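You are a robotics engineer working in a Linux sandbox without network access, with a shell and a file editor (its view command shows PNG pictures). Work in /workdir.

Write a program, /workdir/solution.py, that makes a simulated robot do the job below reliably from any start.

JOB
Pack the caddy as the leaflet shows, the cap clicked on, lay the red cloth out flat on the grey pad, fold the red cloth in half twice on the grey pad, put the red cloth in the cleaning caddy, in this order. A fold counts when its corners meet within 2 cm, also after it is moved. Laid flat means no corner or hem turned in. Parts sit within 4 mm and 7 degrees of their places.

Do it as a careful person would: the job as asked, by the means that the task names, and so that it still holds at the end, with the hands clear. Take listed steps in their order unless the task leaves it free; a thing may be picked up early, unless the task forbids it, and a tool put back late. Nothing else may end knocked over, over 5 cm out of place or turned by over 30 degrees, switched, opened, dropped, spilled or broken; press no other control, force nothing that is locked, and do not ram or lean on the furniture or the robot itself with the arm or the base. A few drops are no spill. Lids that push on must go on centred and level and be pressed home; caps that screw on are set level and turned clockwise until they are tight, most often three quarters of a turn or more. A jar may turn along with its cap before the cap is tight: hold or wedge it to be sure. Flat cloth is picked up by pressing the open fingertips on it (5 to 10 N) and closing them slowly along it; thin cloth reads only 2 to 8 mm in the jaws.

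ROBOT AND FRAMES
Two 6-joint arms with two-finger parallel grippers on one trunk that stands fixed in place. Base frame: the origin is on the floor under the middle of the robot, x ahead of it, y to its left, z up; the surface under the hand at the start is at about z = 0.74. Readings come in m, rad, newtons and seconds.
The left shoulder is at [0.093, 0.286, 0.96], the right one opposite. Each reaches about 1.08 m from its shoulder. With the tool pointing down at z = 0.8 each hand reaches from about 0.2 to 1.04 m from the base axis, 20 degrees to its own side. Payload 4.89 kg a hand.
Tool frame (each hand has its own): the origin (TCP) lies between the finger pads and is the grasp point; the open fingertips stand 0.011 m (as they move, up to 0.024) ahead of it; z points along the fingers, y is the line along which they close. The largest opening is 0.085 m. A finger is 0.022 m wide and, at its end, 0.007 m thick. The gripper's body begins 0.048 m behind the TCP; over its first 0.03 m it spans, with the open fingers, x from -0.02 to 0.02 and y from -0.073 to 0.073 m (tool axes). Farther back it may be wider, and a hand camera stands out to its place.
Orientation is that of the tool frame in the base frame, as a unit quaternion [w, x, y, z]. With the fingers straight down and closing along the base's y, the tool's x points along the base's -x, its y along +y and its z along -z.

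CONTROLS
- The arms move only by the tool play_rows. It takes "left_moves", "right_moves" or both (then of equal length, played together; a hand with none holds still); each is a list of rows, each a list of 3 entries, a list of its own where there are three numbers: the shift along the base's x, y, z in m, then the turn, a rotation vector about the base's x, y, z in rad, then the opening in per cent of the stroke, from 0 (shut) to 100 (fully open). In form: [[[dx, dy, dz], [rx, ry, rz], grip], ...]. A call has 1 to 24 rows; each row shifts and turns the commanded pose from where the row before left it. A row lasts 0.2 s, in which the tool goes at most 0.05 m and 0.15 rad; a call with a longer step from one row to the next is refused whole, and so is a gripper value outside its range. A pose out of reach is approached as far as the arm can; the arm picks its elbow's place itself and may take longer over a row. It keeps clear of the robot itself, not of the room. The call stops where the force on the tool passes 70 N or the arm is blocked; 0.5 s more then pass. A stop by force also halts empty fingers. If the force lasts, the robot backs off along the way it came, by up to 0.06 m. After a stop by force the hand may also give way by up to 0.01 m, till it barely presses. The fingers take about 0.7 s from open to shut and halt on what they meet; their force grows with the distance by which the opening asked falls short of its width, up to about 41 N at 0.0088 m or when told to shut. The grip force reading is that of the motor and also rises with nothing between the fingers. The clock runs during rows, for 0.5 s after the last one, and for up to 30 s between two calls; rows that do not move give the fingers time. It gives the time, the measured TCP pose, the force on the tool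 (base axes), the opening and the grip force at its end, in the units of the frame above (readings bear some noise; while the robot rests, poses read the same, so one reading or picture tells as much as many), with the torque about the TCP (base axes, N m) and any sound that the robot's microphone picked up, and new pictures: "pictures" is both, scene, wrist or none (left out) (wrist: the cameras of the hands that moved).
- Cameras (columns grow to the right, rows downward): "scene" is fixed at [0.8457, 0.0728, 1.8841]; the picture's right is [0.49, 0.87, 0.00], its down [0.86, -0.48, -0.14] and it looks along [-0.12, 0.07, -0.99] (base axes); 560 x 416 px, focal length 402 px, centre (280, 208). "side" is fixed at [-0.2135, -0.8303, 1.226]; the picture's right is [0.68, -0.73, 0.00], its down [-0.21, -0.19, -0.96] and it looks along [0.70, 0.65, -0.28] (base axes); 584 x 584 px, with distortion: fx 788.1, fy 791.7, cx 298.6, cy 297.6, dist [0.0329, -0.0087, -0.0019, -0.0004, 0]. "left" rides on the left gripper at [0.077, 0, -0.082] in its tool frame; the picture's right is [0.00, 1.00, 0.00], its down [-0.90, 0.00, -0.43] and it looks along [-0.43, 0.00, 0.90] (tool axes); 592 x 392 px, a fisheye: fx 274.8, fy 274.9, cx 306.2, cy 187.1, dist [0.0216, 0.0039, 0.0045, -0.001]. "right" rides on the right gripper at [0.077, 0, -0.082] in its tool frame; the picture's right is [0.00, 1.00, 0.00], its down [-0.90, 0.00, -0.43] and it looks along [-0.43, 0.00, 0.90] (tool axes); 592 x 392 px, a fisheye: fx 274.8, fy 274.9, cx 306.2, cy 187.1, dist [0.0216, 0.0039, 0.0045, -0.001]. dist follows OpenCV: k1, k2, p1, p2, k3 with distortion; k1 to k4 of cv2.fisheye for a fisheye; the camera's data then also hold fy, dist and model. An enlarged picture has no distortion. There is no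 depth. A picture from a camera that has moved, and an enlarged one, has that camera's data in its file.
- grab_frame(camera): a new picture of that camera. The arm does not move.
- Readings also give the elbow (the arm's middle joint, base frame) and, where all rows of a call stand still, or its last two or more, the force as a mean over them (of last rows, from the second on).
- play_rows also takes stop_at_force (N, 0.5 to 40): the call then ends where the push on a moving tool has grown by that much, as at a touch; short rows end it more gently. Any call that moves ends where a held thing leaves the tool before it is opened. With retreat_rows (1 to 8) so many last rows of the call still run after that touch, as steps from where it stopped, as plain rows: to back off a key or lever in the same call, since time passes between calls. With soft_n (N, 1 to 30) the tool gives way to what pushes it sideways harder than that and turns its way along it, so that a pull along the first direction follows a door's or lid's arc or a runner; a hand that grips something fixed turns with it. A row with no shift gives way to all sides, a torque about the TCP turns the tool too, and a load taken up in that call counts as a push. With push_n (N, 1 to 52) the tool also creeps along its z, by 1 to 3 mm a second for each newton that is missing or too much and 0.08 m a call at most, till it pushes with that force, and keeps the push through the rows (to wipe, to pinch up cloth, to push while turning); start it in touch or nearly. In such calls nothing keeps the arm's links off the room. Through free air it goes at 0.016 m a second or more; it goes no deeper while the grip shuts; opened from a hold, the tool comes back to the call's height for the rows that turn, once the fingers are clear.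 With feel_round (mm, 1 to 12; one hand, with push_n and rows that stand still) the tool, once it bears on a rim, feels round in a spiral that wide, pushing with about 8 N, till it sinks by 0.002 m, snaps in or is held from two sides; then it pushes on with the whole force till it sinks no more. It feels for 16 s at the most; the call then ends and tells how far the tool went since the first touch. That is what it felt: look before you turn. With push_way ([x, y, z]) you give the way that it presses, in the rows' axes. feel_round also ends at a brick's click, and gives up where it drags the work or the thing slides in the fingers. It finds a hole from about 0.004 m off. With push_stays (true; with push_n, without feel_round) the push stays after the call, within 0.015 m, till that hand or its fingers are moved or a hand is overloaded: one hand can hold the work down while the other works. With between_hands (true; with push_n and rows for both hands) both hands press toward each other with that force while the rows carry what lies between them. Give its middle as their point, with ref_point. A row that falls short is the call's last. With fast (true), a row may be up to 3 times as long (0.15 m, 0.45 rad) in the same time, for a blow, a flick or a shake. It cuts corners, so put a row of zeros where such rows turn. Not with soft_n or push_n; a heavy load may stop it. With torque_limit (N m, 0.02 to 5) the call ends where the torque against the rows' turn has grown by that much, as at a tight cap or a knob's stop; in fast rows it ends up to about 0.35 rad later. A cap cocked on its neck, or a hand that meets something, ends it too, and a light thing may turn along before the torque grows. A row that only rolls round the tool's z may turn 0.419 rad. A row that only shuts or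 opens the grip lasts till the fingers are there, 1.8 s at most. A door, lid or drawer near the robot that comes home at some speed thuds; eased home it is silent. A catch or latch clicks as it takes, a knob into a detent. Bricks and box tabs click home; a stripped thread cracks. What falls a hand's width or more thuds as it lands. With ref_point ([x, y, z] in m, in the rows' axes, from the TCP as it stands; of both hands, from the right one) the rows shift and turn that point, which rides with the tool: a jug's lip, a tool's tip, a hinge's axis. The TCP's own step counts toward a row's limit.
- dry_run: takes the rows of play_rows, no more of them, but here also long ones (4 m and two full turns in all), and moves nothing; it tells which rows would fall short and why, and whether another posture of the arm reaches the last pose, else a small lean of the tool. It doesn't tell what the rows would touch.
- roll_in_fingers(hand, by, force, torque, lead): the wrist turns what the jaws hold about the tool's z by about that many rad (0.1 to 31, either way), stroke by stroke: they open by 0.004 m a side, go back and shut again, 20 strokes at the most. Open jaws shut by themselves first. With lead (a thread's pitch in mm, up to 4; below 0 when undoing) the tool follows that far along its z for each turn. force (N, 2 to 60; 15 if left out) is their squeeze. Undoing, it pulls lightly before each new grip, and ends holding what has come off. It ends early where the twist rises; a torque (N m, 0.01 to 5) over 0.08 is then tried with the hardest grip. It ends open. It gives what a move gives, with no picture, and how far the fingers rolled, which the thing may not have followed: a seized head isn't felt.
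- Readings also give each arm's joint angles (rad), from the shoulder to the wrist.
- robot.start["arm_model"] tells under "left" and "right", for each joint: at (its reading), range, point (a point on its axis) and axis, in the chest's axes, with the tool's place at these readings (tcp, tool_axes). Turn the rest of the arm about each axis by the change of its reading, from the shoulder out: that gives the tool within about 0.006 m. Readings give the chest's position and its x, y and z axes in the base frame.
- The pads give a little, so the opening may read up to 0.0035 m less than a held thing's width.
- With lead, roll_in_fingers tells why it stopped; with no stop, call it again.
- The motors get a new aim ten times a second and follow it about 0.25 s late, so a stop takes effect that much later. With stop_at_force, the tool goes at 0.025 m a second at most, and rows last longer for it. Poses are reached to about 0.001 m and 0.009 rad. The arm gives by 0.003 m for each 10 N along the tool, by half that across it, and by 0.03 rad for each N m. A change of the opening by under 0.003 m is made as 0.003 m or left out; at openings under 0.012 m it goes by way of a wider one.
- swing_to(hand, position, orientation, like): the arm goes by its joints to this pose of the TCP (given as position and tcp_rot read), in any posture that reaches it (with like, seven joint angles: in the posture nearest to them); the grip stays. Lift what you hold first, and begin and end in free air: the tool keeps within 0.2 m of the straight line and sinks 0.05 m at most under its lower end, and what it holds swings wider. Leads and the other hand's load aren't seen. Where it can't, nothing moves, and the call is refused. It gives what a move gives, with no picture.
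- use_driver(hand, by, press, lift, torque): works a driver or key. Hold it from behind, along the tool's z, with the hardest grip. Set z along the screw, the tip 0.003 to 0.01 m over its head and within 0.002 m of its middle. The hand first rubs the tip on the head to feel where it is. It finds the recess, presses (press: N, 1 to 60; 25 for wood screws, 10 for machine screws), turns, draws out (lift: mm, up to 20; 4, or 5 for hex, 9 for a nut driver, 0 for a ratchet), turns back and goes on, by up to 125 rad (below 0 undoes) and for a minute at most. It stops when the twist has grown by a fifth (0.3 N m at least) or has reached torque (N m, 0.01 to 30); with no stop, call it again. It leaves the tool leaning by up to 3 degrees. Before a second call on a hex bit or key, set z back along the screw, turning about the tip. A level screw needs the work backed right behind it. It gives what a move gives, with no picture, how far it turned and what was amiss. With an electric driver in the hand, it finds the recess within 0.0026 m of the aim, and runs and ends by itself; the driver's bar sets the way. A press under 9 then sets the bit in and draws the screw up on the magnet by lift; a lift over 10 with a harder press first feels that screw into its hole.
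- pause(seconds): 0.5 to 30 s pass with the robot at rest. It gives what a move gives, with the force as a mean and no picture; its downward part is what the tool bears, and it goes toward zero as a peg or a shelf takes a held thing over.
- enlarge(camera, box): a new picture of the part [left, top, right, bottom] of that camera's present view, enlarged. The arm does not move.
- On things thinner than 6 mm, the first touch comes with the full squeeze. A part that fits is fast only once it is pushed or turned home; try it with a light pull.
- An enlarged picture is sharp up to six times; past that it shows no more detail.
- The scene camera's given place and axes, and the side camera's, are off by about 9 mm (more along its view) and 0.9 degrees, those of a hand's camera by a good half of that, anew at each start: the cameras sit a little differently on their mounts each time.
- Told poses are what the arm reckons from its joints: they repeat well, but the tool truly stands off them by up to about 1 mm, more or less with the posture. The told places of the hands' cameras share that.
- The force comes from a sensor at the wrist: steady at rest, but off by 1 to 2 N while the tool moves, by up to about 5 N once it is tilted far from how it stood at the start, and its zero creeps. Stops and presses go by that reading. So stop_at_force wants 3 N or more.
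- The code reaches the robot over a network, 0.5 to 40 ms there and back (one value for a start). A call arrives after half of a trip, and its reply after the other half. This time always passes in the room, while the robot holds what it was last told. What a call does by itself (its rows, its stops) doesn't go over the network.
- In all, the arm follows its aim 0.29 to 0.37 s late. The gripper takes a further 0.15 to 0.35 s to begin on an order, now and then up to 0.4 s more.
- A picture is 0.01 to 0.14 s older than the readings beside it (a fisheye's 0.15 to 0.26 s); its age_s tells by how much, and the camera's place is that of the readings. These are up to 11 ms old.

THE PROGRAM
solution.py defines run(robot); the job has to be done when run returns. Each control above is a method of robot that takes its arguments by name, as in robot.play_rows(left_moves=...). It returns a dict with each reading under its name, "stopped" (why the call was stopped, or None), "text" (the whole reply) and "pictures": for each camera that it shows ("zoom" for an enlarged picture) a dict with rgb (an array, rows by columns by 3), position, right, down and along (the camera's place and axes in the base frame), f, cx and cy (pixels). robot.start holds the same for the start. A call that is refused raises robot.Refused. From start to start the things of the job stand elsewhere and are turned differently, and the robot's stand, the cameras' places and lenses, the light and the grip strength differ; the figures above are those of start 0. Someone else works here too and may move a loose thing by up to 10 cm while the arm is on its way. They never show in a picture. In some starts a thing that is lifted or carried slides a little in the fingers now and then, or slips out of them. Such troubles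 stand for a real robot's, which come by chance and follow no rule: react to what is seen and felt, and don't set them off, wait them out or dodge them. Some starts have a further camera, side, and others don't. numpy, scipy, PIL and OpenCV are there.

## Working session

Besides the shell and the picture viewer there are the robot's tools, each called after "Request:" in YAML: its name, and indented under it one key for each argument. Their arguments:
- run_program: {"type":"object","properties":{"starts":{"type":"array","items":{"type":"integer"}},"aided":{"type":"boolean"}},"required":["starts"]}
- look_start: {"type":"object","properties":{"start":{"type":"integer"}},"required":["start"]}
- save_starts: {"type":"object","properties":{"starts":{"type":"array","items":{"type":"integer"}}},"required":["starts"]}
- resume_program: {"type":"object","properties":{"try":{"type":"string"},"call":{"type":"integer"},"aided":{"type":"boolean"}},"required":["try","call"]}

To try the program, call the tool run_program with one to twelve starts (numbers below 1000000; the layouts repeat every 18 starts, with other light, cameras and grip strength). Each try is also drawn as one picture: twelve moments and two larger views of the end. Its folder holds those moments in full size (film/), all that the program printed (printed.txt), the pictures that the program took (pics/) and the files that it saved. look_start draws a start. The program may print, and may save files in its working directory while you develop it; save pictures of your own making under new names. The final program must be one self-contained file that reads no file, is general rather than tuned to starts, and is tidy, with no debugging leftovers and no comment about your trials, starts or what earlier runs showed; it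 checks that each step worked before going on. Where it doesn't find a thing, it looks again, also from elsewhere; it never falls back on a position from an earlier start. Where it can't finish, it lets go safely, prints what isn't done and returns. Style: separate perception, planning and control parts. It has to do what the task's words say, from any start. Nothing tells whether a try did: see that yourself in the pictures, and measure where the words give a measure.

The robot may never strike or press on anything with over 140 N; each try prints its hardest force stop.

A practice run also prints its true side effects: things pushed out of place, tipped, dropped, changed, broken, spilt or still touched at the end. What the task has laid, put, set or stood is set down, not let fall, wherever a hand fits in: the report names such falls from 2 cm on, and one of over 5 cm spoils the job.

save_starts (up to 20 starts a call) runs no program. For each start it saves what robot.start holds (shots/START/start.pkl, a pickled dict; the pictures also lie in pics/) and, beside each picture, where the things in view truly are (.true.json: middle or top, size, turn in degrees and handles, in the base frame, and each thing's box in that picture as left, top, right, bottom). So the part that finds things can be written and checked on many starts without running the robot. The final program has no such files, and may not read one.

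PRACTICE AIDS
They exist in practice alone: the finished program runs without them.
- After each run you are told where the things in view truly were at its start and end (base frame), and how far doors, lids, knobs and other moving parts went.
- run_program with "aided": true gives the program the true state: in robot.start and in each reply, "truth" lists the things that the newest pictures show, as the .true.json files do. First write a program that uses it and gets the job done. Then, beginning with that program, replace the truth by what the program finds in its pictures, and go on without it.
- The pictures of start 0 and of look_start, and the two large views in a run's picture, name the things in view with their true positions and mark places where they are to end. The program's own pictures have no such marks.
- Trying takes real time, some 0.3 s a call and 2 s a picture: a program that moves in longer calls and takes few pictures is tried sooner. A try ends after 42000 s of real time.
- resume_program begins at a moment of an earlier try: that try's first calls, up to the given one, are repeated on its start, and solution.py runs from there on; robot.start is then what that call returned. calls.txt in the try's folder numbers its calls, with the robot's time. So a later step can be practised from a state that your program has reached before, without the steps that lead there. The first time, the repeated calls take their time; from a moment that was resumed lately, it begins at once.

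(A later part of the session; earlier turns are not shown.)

View /workdir/v/a.png

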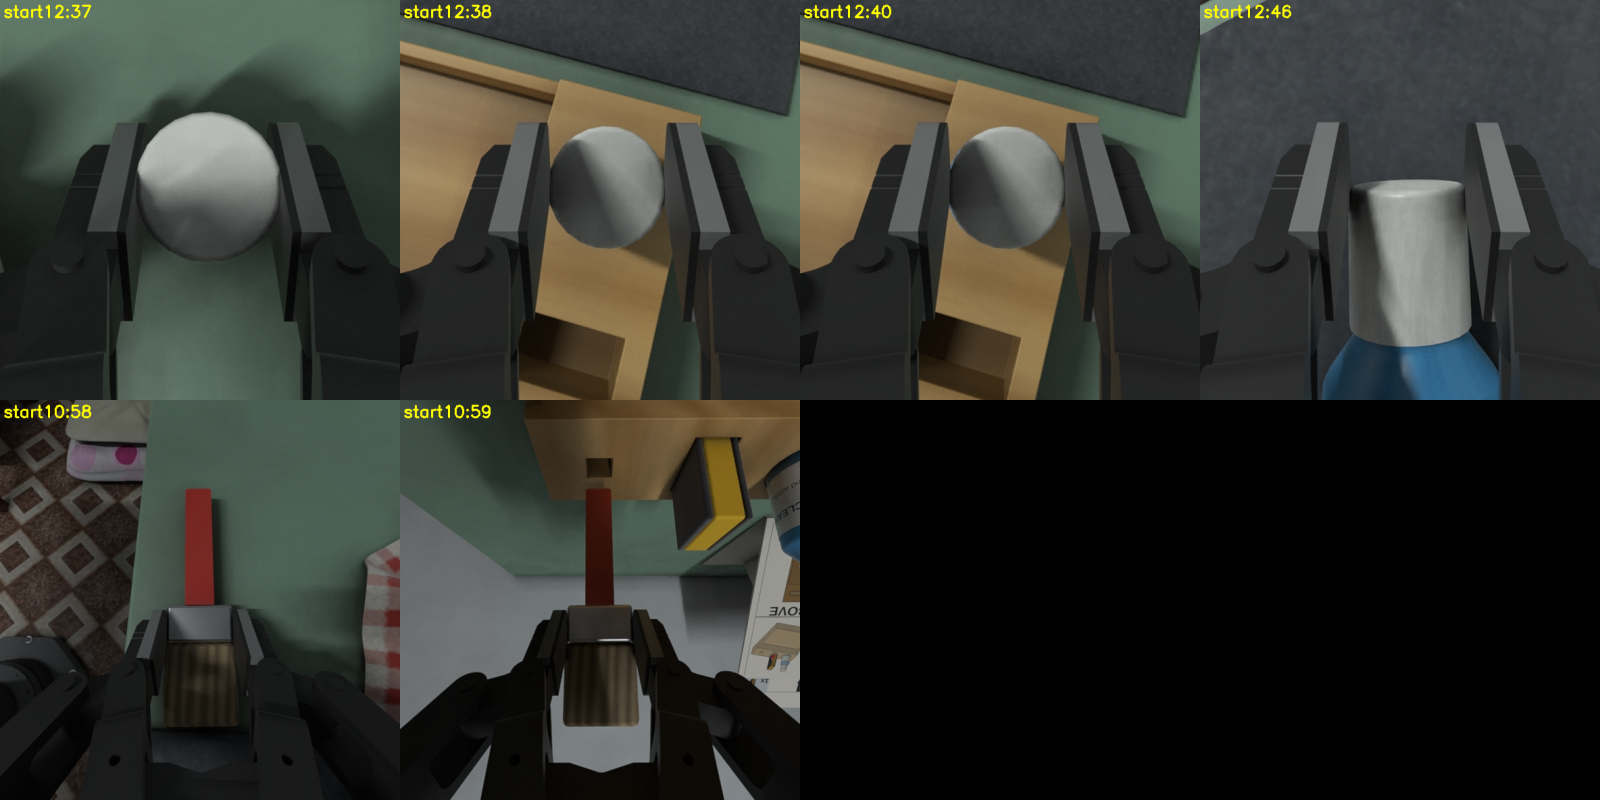

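```bash
cd /workdir; ls; ls dev dev/src; wc -l dev/src/*; cat dev/build.py dev/ed.py dev/dbg.py dev/e7.py
```

```text
dev
pics
runs
shots
solution.py
start0
v
dev:
build.py
dbg.py
e1.py
e2.py
e3.py
e4.py
e5.py
e6.py
e7.py
ed.py
lib.py
mont.py
src
t
t_bot.py
t_cal.py
t_col.py
t_held.py
t_meas.py
t_parts.py
t_plan.py
tools.py
x_cloth.py

dev/src:
00_head.py
10_geom.py
20_camera.py
25_edges.py
30_fixtures.py
35_parts.py
50_kin.py
55_room.py
57_grasps.py
70_ctl.py
72_survey.py
75_pack.py
   26 dev/src/00_head.py
  110 dev/src/10_geom.py
  181 dev/src/20_camera.py
  137 dev/src/25_edges.py
  180 dev/src/30_fixtures.py
  248 dev/src/35_parts.py
  125 dev/src/50_kin.py
  117 dev/src/55_room.py
  146 dev/src/57_grasps.py
  137 dev/src/70_ctl.py
  164 dev/src/72_survey.py
  172 dev/src/75_pack.py
 1743 total
import glob,sys,os
D=os.path.dirname(os.path.abspath(__file__))
def source(): return "\n\n".join(open(f).read().rstrip()+"\n" for f in sorted(glob.glob(D+'/src/*.py')))
if __name__=='__main__':
    s=source()
    open(D+'/lib.py','w').write(s)
    for extra in sys.argv[1:]:
        s+="\n\n"+open(extra).read()
    compile(s,'solution.py','exec')
    open(D+'/../solution.py','w').write(s)
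    print(len(s.splitlines()),'lines')
def sub(f,a,b):
    f='/workdir/dev/src/'+f if '/' not in f else f
    s=open(f).read(); assert s.count(a)==1,(f,a,s.count(a)); open(f,'w').write(s.replace(a,b))
def between(f,a,b,new):
    f='/workdir/dev/src/'+f if '/' not in f else f
    s=open(f).read(); i=s.index(a); j=s.index(b,i+1) if b else len(s); open(f,'w').write(s[:i]+new+s[j:])
import pickle, time, traceback
np.set_printoptions(precision=4, suppress=True, linewidth=170)
T0 = time.time(); TRUE = {}; NPIC = [0]; LASTPIC = [0]
def log(*a):
    with open('log.txt', 'a') as f: print(*a, file=f)
def keep(name, obj): pickle.dump(obj, open(name + '.pkl', 'wb'))
def note(reply):
    for t in reply.get('truth', []) or []:
        TRUE[t['name'], 'centre' in t] = t
def truth(name, centre=True): return TRUE.get((name, centre))
def pictured(rig, cam, reply):
    note(reply); NPIC[0] += 1; LASTPIC[0] = next(iter(reply["pictures"].values()))
def played(rig, paths, count, options):
    r = rig.reading
    extra = [l[:170] for l in r['text'].split('\n') if l.strip() and not l.startswith(('left_', 'right_', 'chest', 'time_s', 'left joints', 'right joints', 'stopped', 'truth'))]
    log('    t%.1f' % r['time_s'], count, {k: v for k, v in options.items() if k != 'push_way'} or '', *['%s %s gap %.1f gf %.0f F %s' % (h[0], rig.pose(h).p, 1000 * rig.gap(h), r[h + '_grip_force'], rig.force(h).round(1)) for h in paths], 'STOP ' + r['stopped'][:130] if r['stopped'] else '', extra or '')
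def off(rig, part, pose):
    t = truth(part.name)
    if not t: return ''
    return 'err %s tilt %.1f/%s' % (((pose.p - t['centre']) * 1000).round(1), math.degrees(math.acos(min(1, abs(pose.R[2, 2])))), t.get('tilt'))
def caddy_off(rig, pose):
    t = truth('cleaning caddy')
    if not t: return ''
    return 'err %s yaw %.1f/%s' % (((pose.raised(0.021).p - t['centre']) * 1000).round(1), math.degrees(bearing(pose.R[:, 0])), t.get('yaw'))
def told(s):
    r = s.room
    log('overview caddy', caddy_off(s.rig, r.caddy), 'heap', r.heap and (r.heap.pose.p, r.heap.half), *['\n    %s %s' % (p.name, off(s.rig, p, q)) for p, q in r.loose.items()])
def where(rig, hand, part, tag):
    ld = rig.loads[hand]
    log('  at', tag, 'seat off', ((rig.pose(hand) @ ld[1]).p - rig.room.seat(part).p) * 1000 if ld else (rig.pose(hand).p - rig.room.seat(part).p) * 1000, 'T', rig.reading[hand + '_ft_torque'])
def checkpoint(rig, name):
    r = rig.room
    keep('cp_' + name, dict(cams={n: (c.correction.p, c.correction.R, c.gains) for n, c in rig.cameras.items()}, pad=(r.pad.p, r.pad.R), packed=[p.name for p in r.packed], t=rig.reading['time_s']))
    log('CHECKPOINT', name, 't', rig.reading['time_s'], 'pics', NPIC[0], 'real', round(time.time() - T0))
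def run(robot):
    note(robot.start)
    room = Room(); rig = Rig(robot, room); survey = Survey(rig, room); packer = Packer(rig, room, survey)
    try:
        survey.begin(); checkpoint(rig, 'begin')
        for part in PARTS:
            survey.overview()
            packer.pack(part); checkpoint(rig, part.name.split()[-1])
        rig.park(); rig.look('scene')
    except Exception:
        log(traceback.format_exc())
```

```bash
cd /workdir/dev/src; cat 00_head.py 10_geom.py 20_camera.py 25_edges.py
```

```text
"""Pack the cleaning caddy, then spread, fold and stow the red cloth."""

import copy
import functools
import heapq
import itertools
import math

import cv2
import numpy as np
from scipy import ndimage
from scipy.spatial import ConvexHull
from scipy.spatial.distance import cdist
from scipy.spatial.transform import Rotation

HANDS = ("left", "right")
STROKE = 0.085
UP = np.array([0.0, 0.0, 1.0])


class Trouble(Exception):
    """A step cannot go on as planned."""


class Stopped(Trouble):
    """The robot ended a motion early."""
# ======================================================================================
# Geometry
# ======================================================================================

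def unit(v):
    v = np.asarray(v, float)
    return v / max(np.linalg.norm(v), 1e-12)


def turn(vector):
    """Rotation matrix of a rotation vector."""
    return cv2.Rodrigues(np.asarray(vector, float))[0]


def turn_between(a, b):
    """Rotation vector, in base axes, that takes orientation a to orientation b."""
    return Rotation.from_matrix(b @ a.T).as_rotvec()


def wrap(angle, period=2 * math.pi):
    return (angle + period / 2) % period - period / 2


def heading(angle):
    return np.array([math.cos(angle), math.sin(angle), 0.0])


def bearing(v):
    return math.atan2(v[1], v[0])


def at_height(point, z):
    return np.array([point[0], point[1], z], float)


def tool_axes(yaw=0.0, lean=0.0):
    """Fingers down and closing across the heading yaw, leaning toward it by lean."""
    return turn(UP * yaw) @ turn([0.0, -lean, 0.0]) @ np.diag([-1.0, 1.0, -1.0])


class Pose:
    """A position p and an orientation R."""

    def __init__(self, p, R=None):
        self.p = np.array(p, float)
        self.R = np.eye(3) if R is None else np.array(R, float)

    def __matmul__(self, other):
        return Pose(self.p + self.R @ other.p, self.R @ other.R)

    def inverse(self):
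        return Pose(-self.R.T @ self.p, self.R.T)

    def apply(self, points):
        return np.asarray(points, float) @ self.R.T + self.p

    def shifted(self, shift):
        return Pose(self.p + shift, self.R)

    def raised(self, height):
        return self.shifted(UP * height)

    def nudged(self, change):
        """Shifted by change[:3] and turned by change[3:], both in the parent's axes."""
        return Pose(self.p + change[:3], turn(change[3:6]) @ self.R)

    def toward(self, other, part):
        return Pose(self.p + part * (other.p - self.p),
                    turn(part * turn_between(self.R, other.R)) @ self.R)


class Box:
    """An obstacle; a round one is a cylinder about its own z."""

    def __init__(self, pose, size, is_round=False):
        self.pose, self.half, self.round = pose, np.array(size, float) / 2, is_round


class Boxes:
    """Several boxes, stacked so that many points are tested at once."""

    def __init__(self, boxes):
        self.p = np.reshape([b.pose.p for b in boxes], (-1, 3))
        self.R = np.reshape([b.pose.R for b in boxes], (-1, 3, 3))
        self.half = np.reshape([b.half for b in boxes], (-1, 3))
        self.round = np.array([b.round for b in boxes], bool)

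    def local(self, points):
        return (np.reshape(points, (1, -1, 3)) - self.p[:, None]) @ self.R

    def distances(self, points):
        """From each point to the nearest box; below zero inside."""
        local = np.abs(self.local(points))
        local[self.round, :, 0] = np.linalg.norm(local[self.round, :, :2], axis=-1)
        local[self.round, :, 1] = 0.0
        beyond = local - self.half[:, None]
        return (np.linalg.norm(np.maximum(beyond, 0), axis=-1)
                + np.minimum(beyond.max(-1), 0)).min(0, initial=1.0)

    def gap(self, balls):
        return float((self.distances(balls[:, :3]) - balls[:, 3]).min())

    def hide(self, eye, points):
        """Which of the points lie inside a box, or behind one as seen from the eye."""
        start = self.local(eye)
        way = self.local(points) - start
        way[np.abs(way) < 1e-9] = 1e-9
        a, b = ((side * self.half[:, None] - start) / way for side in (1, -1))
        enters, leaves = np.minimum(a, b).max(-1), np.maximum(a, b).min(-1)
        return ((enters < np.minimum(leaves, 1.0)) & (leaves > 0)).any(0)
# ======================================================================================
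# Perception: cameras and colours
# ======================================================================================

TABLE_COLOUR = np.array([0.775, 1.0, 0.865], np.float32)


def colour_gains(rgb):
    """Channel gains that take a camera's colour cast out, judged by the green table."""
    pixels = cv2.blur(rgb, (5, 5)).reshape(-1, 3).astype(float) + 1
    green = pixels[(pixels[:, 1] > 1.13 * pixels[:, 0]) & (pixels[:, 1] > 1.04 * pixels[:, 2])
                   & (pixels[:, 1] > 25)]
    if len(green) < 500:
        return np.ones(3, np.float32)
    return (TABLE_COLOUR / np.median(green / green[:, 1:2], axis=0)).astype(np.float32)


class Lens:
    """Maps between pixels and rays in the camera's own axes."""

    def __init__(self, picture):
        self.f = np.array([picture["f"], picture.get("fy", picture["f"])], float)
        self.centre = np.array([picture["cx"], picture["cy"]], float) - 0.5
        self.fisheye = picture.get("model") == "fisheye"
        self.dist = np.asarray(picture.get("dist", np.zeros(5)), float)
        self.size = np.array(picture["rgb"].shape[1::-1])

    def pixels(self, local):
        x, y, z = local[..., 0], local[..., 1], local[..., 2]
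        k = self.dist
        if self.fisheye:
            r = np.maximum(np.hypot(x, y), 1e-9)
            a = np.arctan2(r, z)
            s = a * a
            scale = a * (1 + s * (k[0] + s * (k[1] + s * (k[2] + s * k[3])))) / r
            u, v = x * scale, y * scale
        else:
            z = np.maximum(z, 1e-4)
            u, v = x / z, y / z
            if k.any():
                s = np.minimum(u * u + v * v, 1.0)
                radial = 1 + s * (k[0] + s * (k[1] + s * k[4]))
                u, v = (u * radial + 2 * k[2] * u * v + k[3] * (s + 2 * u * u),
                        v * radial + 2 * k[3] * u * v + k[2] * (s + 2 * v * v))
        return np.stack([u, v], -1) * self.f + self.centre

    def rays(self, pixels):
        pixels = np.asarray(pixels, float)
        flat = np.ascontiguousarray(pixels.reshape(-1, 1, 2))
        K = np.array([[self.f[0], 0, self.centre[0]], [0, self.f[1], self.centre[1]], [0, 0, 1]])
        undistort = cv2.fisheye.undistortPoints if self.fisheye else cv2.undistortPoints
        rays = np.column_stack([undistort(flat, K, self.dist)[:, 0], np.ones(len(flat))])
        rays /= np.linalg.norm(rays, axis=1, keepdims=True)
        return rays.reshape(pixels.shape[:-1] + (3,))


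def told_pose(picture):
    axes = np.column_stack([picture["right"], picture["down"], picture["along"]])
    return Pose(picture["position"], Rotation.from_matrix(axes).as_matrix())


class Camera:
    """What is known of one camera: its lens, its colour cast and how it sits on its mount."""

    def __init__(self, name, picture, tool=None):
        self.name = name
        self.lens = Lens(picture)
        self.gains = colour_gains(picture["rgb"])
        self.mount = told_pose(picture) if tool is None else tool.inverse() @ told_pose(picture)
        self.correction = Pose(np.zeros(3))


class View:
    """One picture, with the balls of the arms that may hide things in it."""

    def __init__(self, camera, picture, blockers=None):
        self.camera = camera
        self.lens = Lens(picture)
        self.told = told_pose(picture)
        self.rgb = picture["rgb"].astype(np.float32) * camera.gains
        self.blockers = np.zeros((0, 4)) if blockers is None else blockers
        self.screens = Boxes([])
        self.colours = Colours(cv2.GaussianBlur(self.rgb, (0, 0), 1.0))

    def behind(self, boxes):
        """The same view, in which what these boxes cover counts as hidden."""
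        view = copy.copy(self)
        view.screens = Boxes(boxes)
        return view

    @property
    def pose(self):
        return self.told @ self.camera.correction

    def project(self, points):
        pose = self.pose
        return self.lens.pixels((np.asarray(points, float) - pose.p) @ pose.R)

    def rays(self, pixels):
        return self.lens.rays(pixels) @ self.pose.R.T

    def on_level(self, pixels, z):
        """Where the pixels' rays meet the level plane at height z."""
        rays, eye = self.rays(pixels), self.pose.p
        return eye + rays * ((z - eye[2]) / np.minimum(rays[..., 2], -1e-3))[..., None]

    def pixel_size(self, point):
        return np.linalg.norm(point - self.pose.p) / self.lens.f[0]

    def frames(self, points, margin=2.0):
        px = self.project(points)
        inside = ((px > margin) & (px < self.lens.size - 1 - margin)).all(-1)
        if self.lens.fisheye:
            inside &= np.linalg.norm(px - self.lens.centre, axis=-1) < 1.03 * self.lens.f[0]
        return inside

    def shows(self, points, margin=2.0):
        """Which of the points lie in the picture and are not hidden."""
        points = np.asarray(points, float)
        eye = self.pose.p
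        reach = np.linalg.norm(points - eye, axis=1)
        balls = self.blockers[:, :3] - eye
        along = (points - eye) / reach[:, None] @ balls.T
        hit = (((balls ** 2).sum(1) - along ** 2 < self.blockers[:, 3] ** 2)
               & (along > 0) & (along < reach[:, None]))
        return self.frames(points, margin) & ~hit.any(1) & ~self.screens.hide(eye, points)

    def sample(self, pixels, image=None):
        """The picture's values at a two-dimensional array of pixels."""
        pixels = np.asarray(pixels, np.float32)
        return cv2.remap(self.rgb if image is None else image, pixels[..., 0], pixels[..., 1],
                         cv2.INTER_LINEAR)


class Colours:
    """Masks of the colours that occur, by hue alone where that tells them apart."""

    def __init__(self, rgb):
        logs = np.log(rgb + 2.0)
        red, blue = logs[..., 0] - logs[..., 1], logs[..., 2] - logs[..., 1]
        self.level = rgb.mean(-1)
        self.redness = red
        self.green = (red < -0.15) & (red > -0.5) & (blue < -0.05) & (blue > -0.3)
        self.blue = (blue > 0.12) & (red < -0.35)
        self.yellow = (blue < -0.85) & (red > 0.0)
        self.wood = (red > 0.06) & (red < 0.5) & (blue < -0.22) & (blue > -0.85)
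        self.red = (red > 0.6) & (blue > -0.3)
        self.pink = (red > 0.17) & (blue > -0.2)
        self.grey = (np.abs(red + 0.01) < 0.13) & (blue > -0.11) & (blue < 0.25)
        ground = np.median(self.level[self.green]) if self.green.sum() > 50 else self.level.mean()
        self.white = self.grey & (self.level > 1.05 * ground)
        self.dark = self.grey & ~self.white


class Plan:
    """A square grid on a level plane, onto which pictures are laid as seen from above."""

    def __init__(self, centre, size, step):
        counts = np.round(np.broadcast_to(size, 2) / step).astype(int)
        self.step, self.z = step, centre[2]
        self.origin = np.array(centre[:2]) - (counts - 1) * step / 2
        self.cells = np.stack(np.meshgrid(np.arange(counts[0]), np.arange(counts[1])), -1)
        self.points = self.point(self.cells)

    def point(self, cells):
        flat = self.origin + np.asarray(cells, float) * self.step
        return np.concatenate([flat, np.full(flat.shape[:-1] + (1,), self.z)], -1)

    def cell(self, points):
        return (np.asarray(points)[..., :2] - self.origin) / self.step

    def picture(self, view):
        blur = 0.4 * self.step / view.pixel_size(self.points.mean((0, 1)))
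        image = cv2.GaussianBlur(view.rgb, (0, 0), blur) if blur > 0.4 else view.rgb
        return view.sample(view.project(self.points), image)

    def seen(self, view):
        """Mask of the cells that the view shows."""
        coarse = self.points[::6, ::6]
        shown = view.shows(coarse.reshape(-1, 3)).reshape(coarse.shape[:2])
        return np.repeat(np.repeat(shown, 6, 0), 6, 1)[:self.points.shape[0], :self.points.shape[1]]
# ======================================================================================
# Perception: fitting models to the edges in pictures
# ======================================================================================

EDGE_DOUBT = 0.001
NOT_GREEN = (0.45, -1.0, 0.55)
BRIGHT = (0.4, 0.35, 0.25)
WOODEN = (1.0, -0.6, -0.4)
BLUISH = (-0.5, -0.5, 1.0)
YELLOWISH = (0.7, 0.3, -1.0)
REDDISH = (1.0, -0.8, -0.2)
WHITISH = (0.7, -0.2, 0.5)


class Edges:
    """Points on a model's edges, the way out across each, and the tint that falls off there."""

    def __init__(self, points=(), along=(), outward=(), tint=BRIGHT):
        self.points = np.reshape(points, (-1, 3))
        self.along, self.outward, self.tint = (
            np.broadcast_to(np.reshape(a, (-1, 3)), self.points.shape) if len(self.points)
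            else self.points for a in (along, outward, tint))

    def __add__(self, other):
        return Edges(*(np.vstack([getattr(self, k), getattr(other, k)])
                       for k in ("points", "along", "outward", "tint")))

    def only(self, keep):
        return Edges(self.points[keep], self.along[keep], self.outward[keep], self.tint[keep])

    @staticmethod
    def line(a, b, outward, tint, spacing=0.004, trim=0.002):
        a, b = np.array(a, float), np.array(b, float)
        way = unit(b - a)
        count = max(2, int(np.linalg.norm(b - a) / spacing))
        return Edges(np.linspace(a + trim * way, b - trim * way, count), way, outward, tint)

    @staticmethod
    def ring(centre, radius, tint, count=36, inward=False):
        angles = np.arange(count) * 2 * math.pi / count
        radial = np.column_stack([np.cos(angles), np.sin(angles), np.zeros(count)])
        return Edges(centre + radius * radial, np.cross(UP, radial),
                     -radial if inward else radial, tint)

    @staticmethod
    def frame(centre, size, tint, spacing=0.004, inward=False):
        """The four sides of a level rectangle."""
        edges = Edges()
        for outward in np.array([[1.0, 0, 0], [0, 1.0, 0], [-1.0, 0, 0], [0, -1.0, 0]]):
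            half = np.append(size, 0.0) / 2
            middle, side = centre + outward * half, np.cross(UP, outward) * half
            edges += Edges.line(middle - side, middle + side, -outward if inward else outward,
                                tint, spacing)
        return edges


class Matches:
    """Where a model's edge points were found in one view."""

    def __init__(self, view, pose, edges, reach):
        self.view = view
        pixel = view.pixel_size(pose.p)
        span = int(np.clip(reach / pixel, 3, 60))
        edges = edges.only(view.shows(pose.apply(edges.points), 4))
        self.tried = len(edges.points)
        self.points, self.found, self.normals = np.zeros((0, 3)), np.zeros((0, 2)), np.zeros((0, 2))
        self.pixel = pixel
        if not self.tried:
            return
        px = view.project(pose.apply(edges.points))
        along = view.project(pose.apply(edges.points + 1e-4 * edges.along)) - px
        out = view.project(pose.apply(edges.points + 1e-4 * edges.outward)) - px
        along /= np.linalg.norm(along, axis=1, keepdims=True) + 1e-12
        normals = np.column_stack([along[:, 1], -along[:, 0]])
        normals *= np.sign((normals * out).sum(1))[:, None]
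        steps = np.arange(-span - 3, span + 4)
        line = px[:, None] + steps[None, :, None] * normals[:, None]
        profile = sum(view.sample(line + s * along[:, None]) for s in (-2, -1, 0, 1, 2)) / 5
        tint = (profile * edges.tint[:, None]).sum(-1)
        fall = -ndimage.gaussian_filter1d(tint, 1.2, axis=1, order=1)
        favour = 1 - 0.4 * (steps / (span + 3)) ** 2
        best = np.argmax((fall * favour)[:, 3:-3], axis=1) + 3
        rows = np.arange(len(best))
        before, peak, after = (fall[rows, best + k] for k in (-1, 0, 1))
        level = profile.mean(-1)[rows, best] + 8
        good = (peak >= before) & (peak >= after) & (peak > 0.012 * level)
        offset = steps[best] + 0.5 * (before - after) / np.minimum(before - 2 * peak + after, -1e-6)
        self.points = edges.points[good]
        self.found = (px + offset[:, None] * normals)[good]
        self.normals = normals[good]

    def misses(self, pose, eye=None):
        """How far (m) each point of the model at this pose lies from its edge in the picture."""
        eye = eye or self.view.pose
        px = self.view.lens.pixels((pose.apply(self.points) - eye.p) @ eye.R)
        return ((px - self.found) * self.normals).sum(1) * self.pixel


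def solve(misses, doubt, start, scale):
    """Gauss-Newton steps on the misses (m), which count less beyond scale; x is 0 within doubt."""
    x = np.array(start, float)
    for _ in range(4):
        r = misses(x)
        J = np.column_stack([(misses(x + 1e-5 * e) - r) / 1e-5 for e in np.eye(len(x))])
        step = np.zeros(len(x))
        for _ in range(5):
            weight = 1 / (1 + ((r + J @ step) / scale) ** 2) ** 2 / EDGE_DOUBT ** 2
            step = np.linalg.solve(J.T @ (J * weight[:, None]) + np.diag(doubt ** -2.0),
                                   -J.T @ (weight * r) - x / doubt ** 2)
        x += step
        if np.abs(step).max() < 5e-5:
            break
    return x


def fit_pose(model, pose, views, doubt, reaches=(0.008, 0.004, 0.002), axes=np.eye(3)):
    """Moves the model onto its edges, within doubt (m and rad, along the given axes).

    Returns the pose and the share of the edge points in view that then fit."""
    doubt = np.array(doubt, float)
    free = np.flatnonzero(doubt)
    embed = np.kron(np.eye(2), axes)[:, free]
    x = np.zeros(len(free))

    def placed(change):
        return pose.nudged(embed @ change)

    matches = []
    for reach in reaches:
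        now = placed(x)
        matches = [Matches(v, now, model.edges(now.inverse().apply(v.pose.p)), reach) for v in views]
        if sum(len(m.points) for m in matches) < 8:
            return now, 0.0
        x = solve(lambda c: np.concatenate([m.misses(placed(c)) for m in matches]),
                  doubt[free], x, 0.5 * reach)
    fitting = sum((np.abs(m.misses(placed(x))) < 0.0004 + 0.6 * m.pixel).sum() for m in matches)
    return placed(x), fitting / sum(m.tried for m in matches)
```

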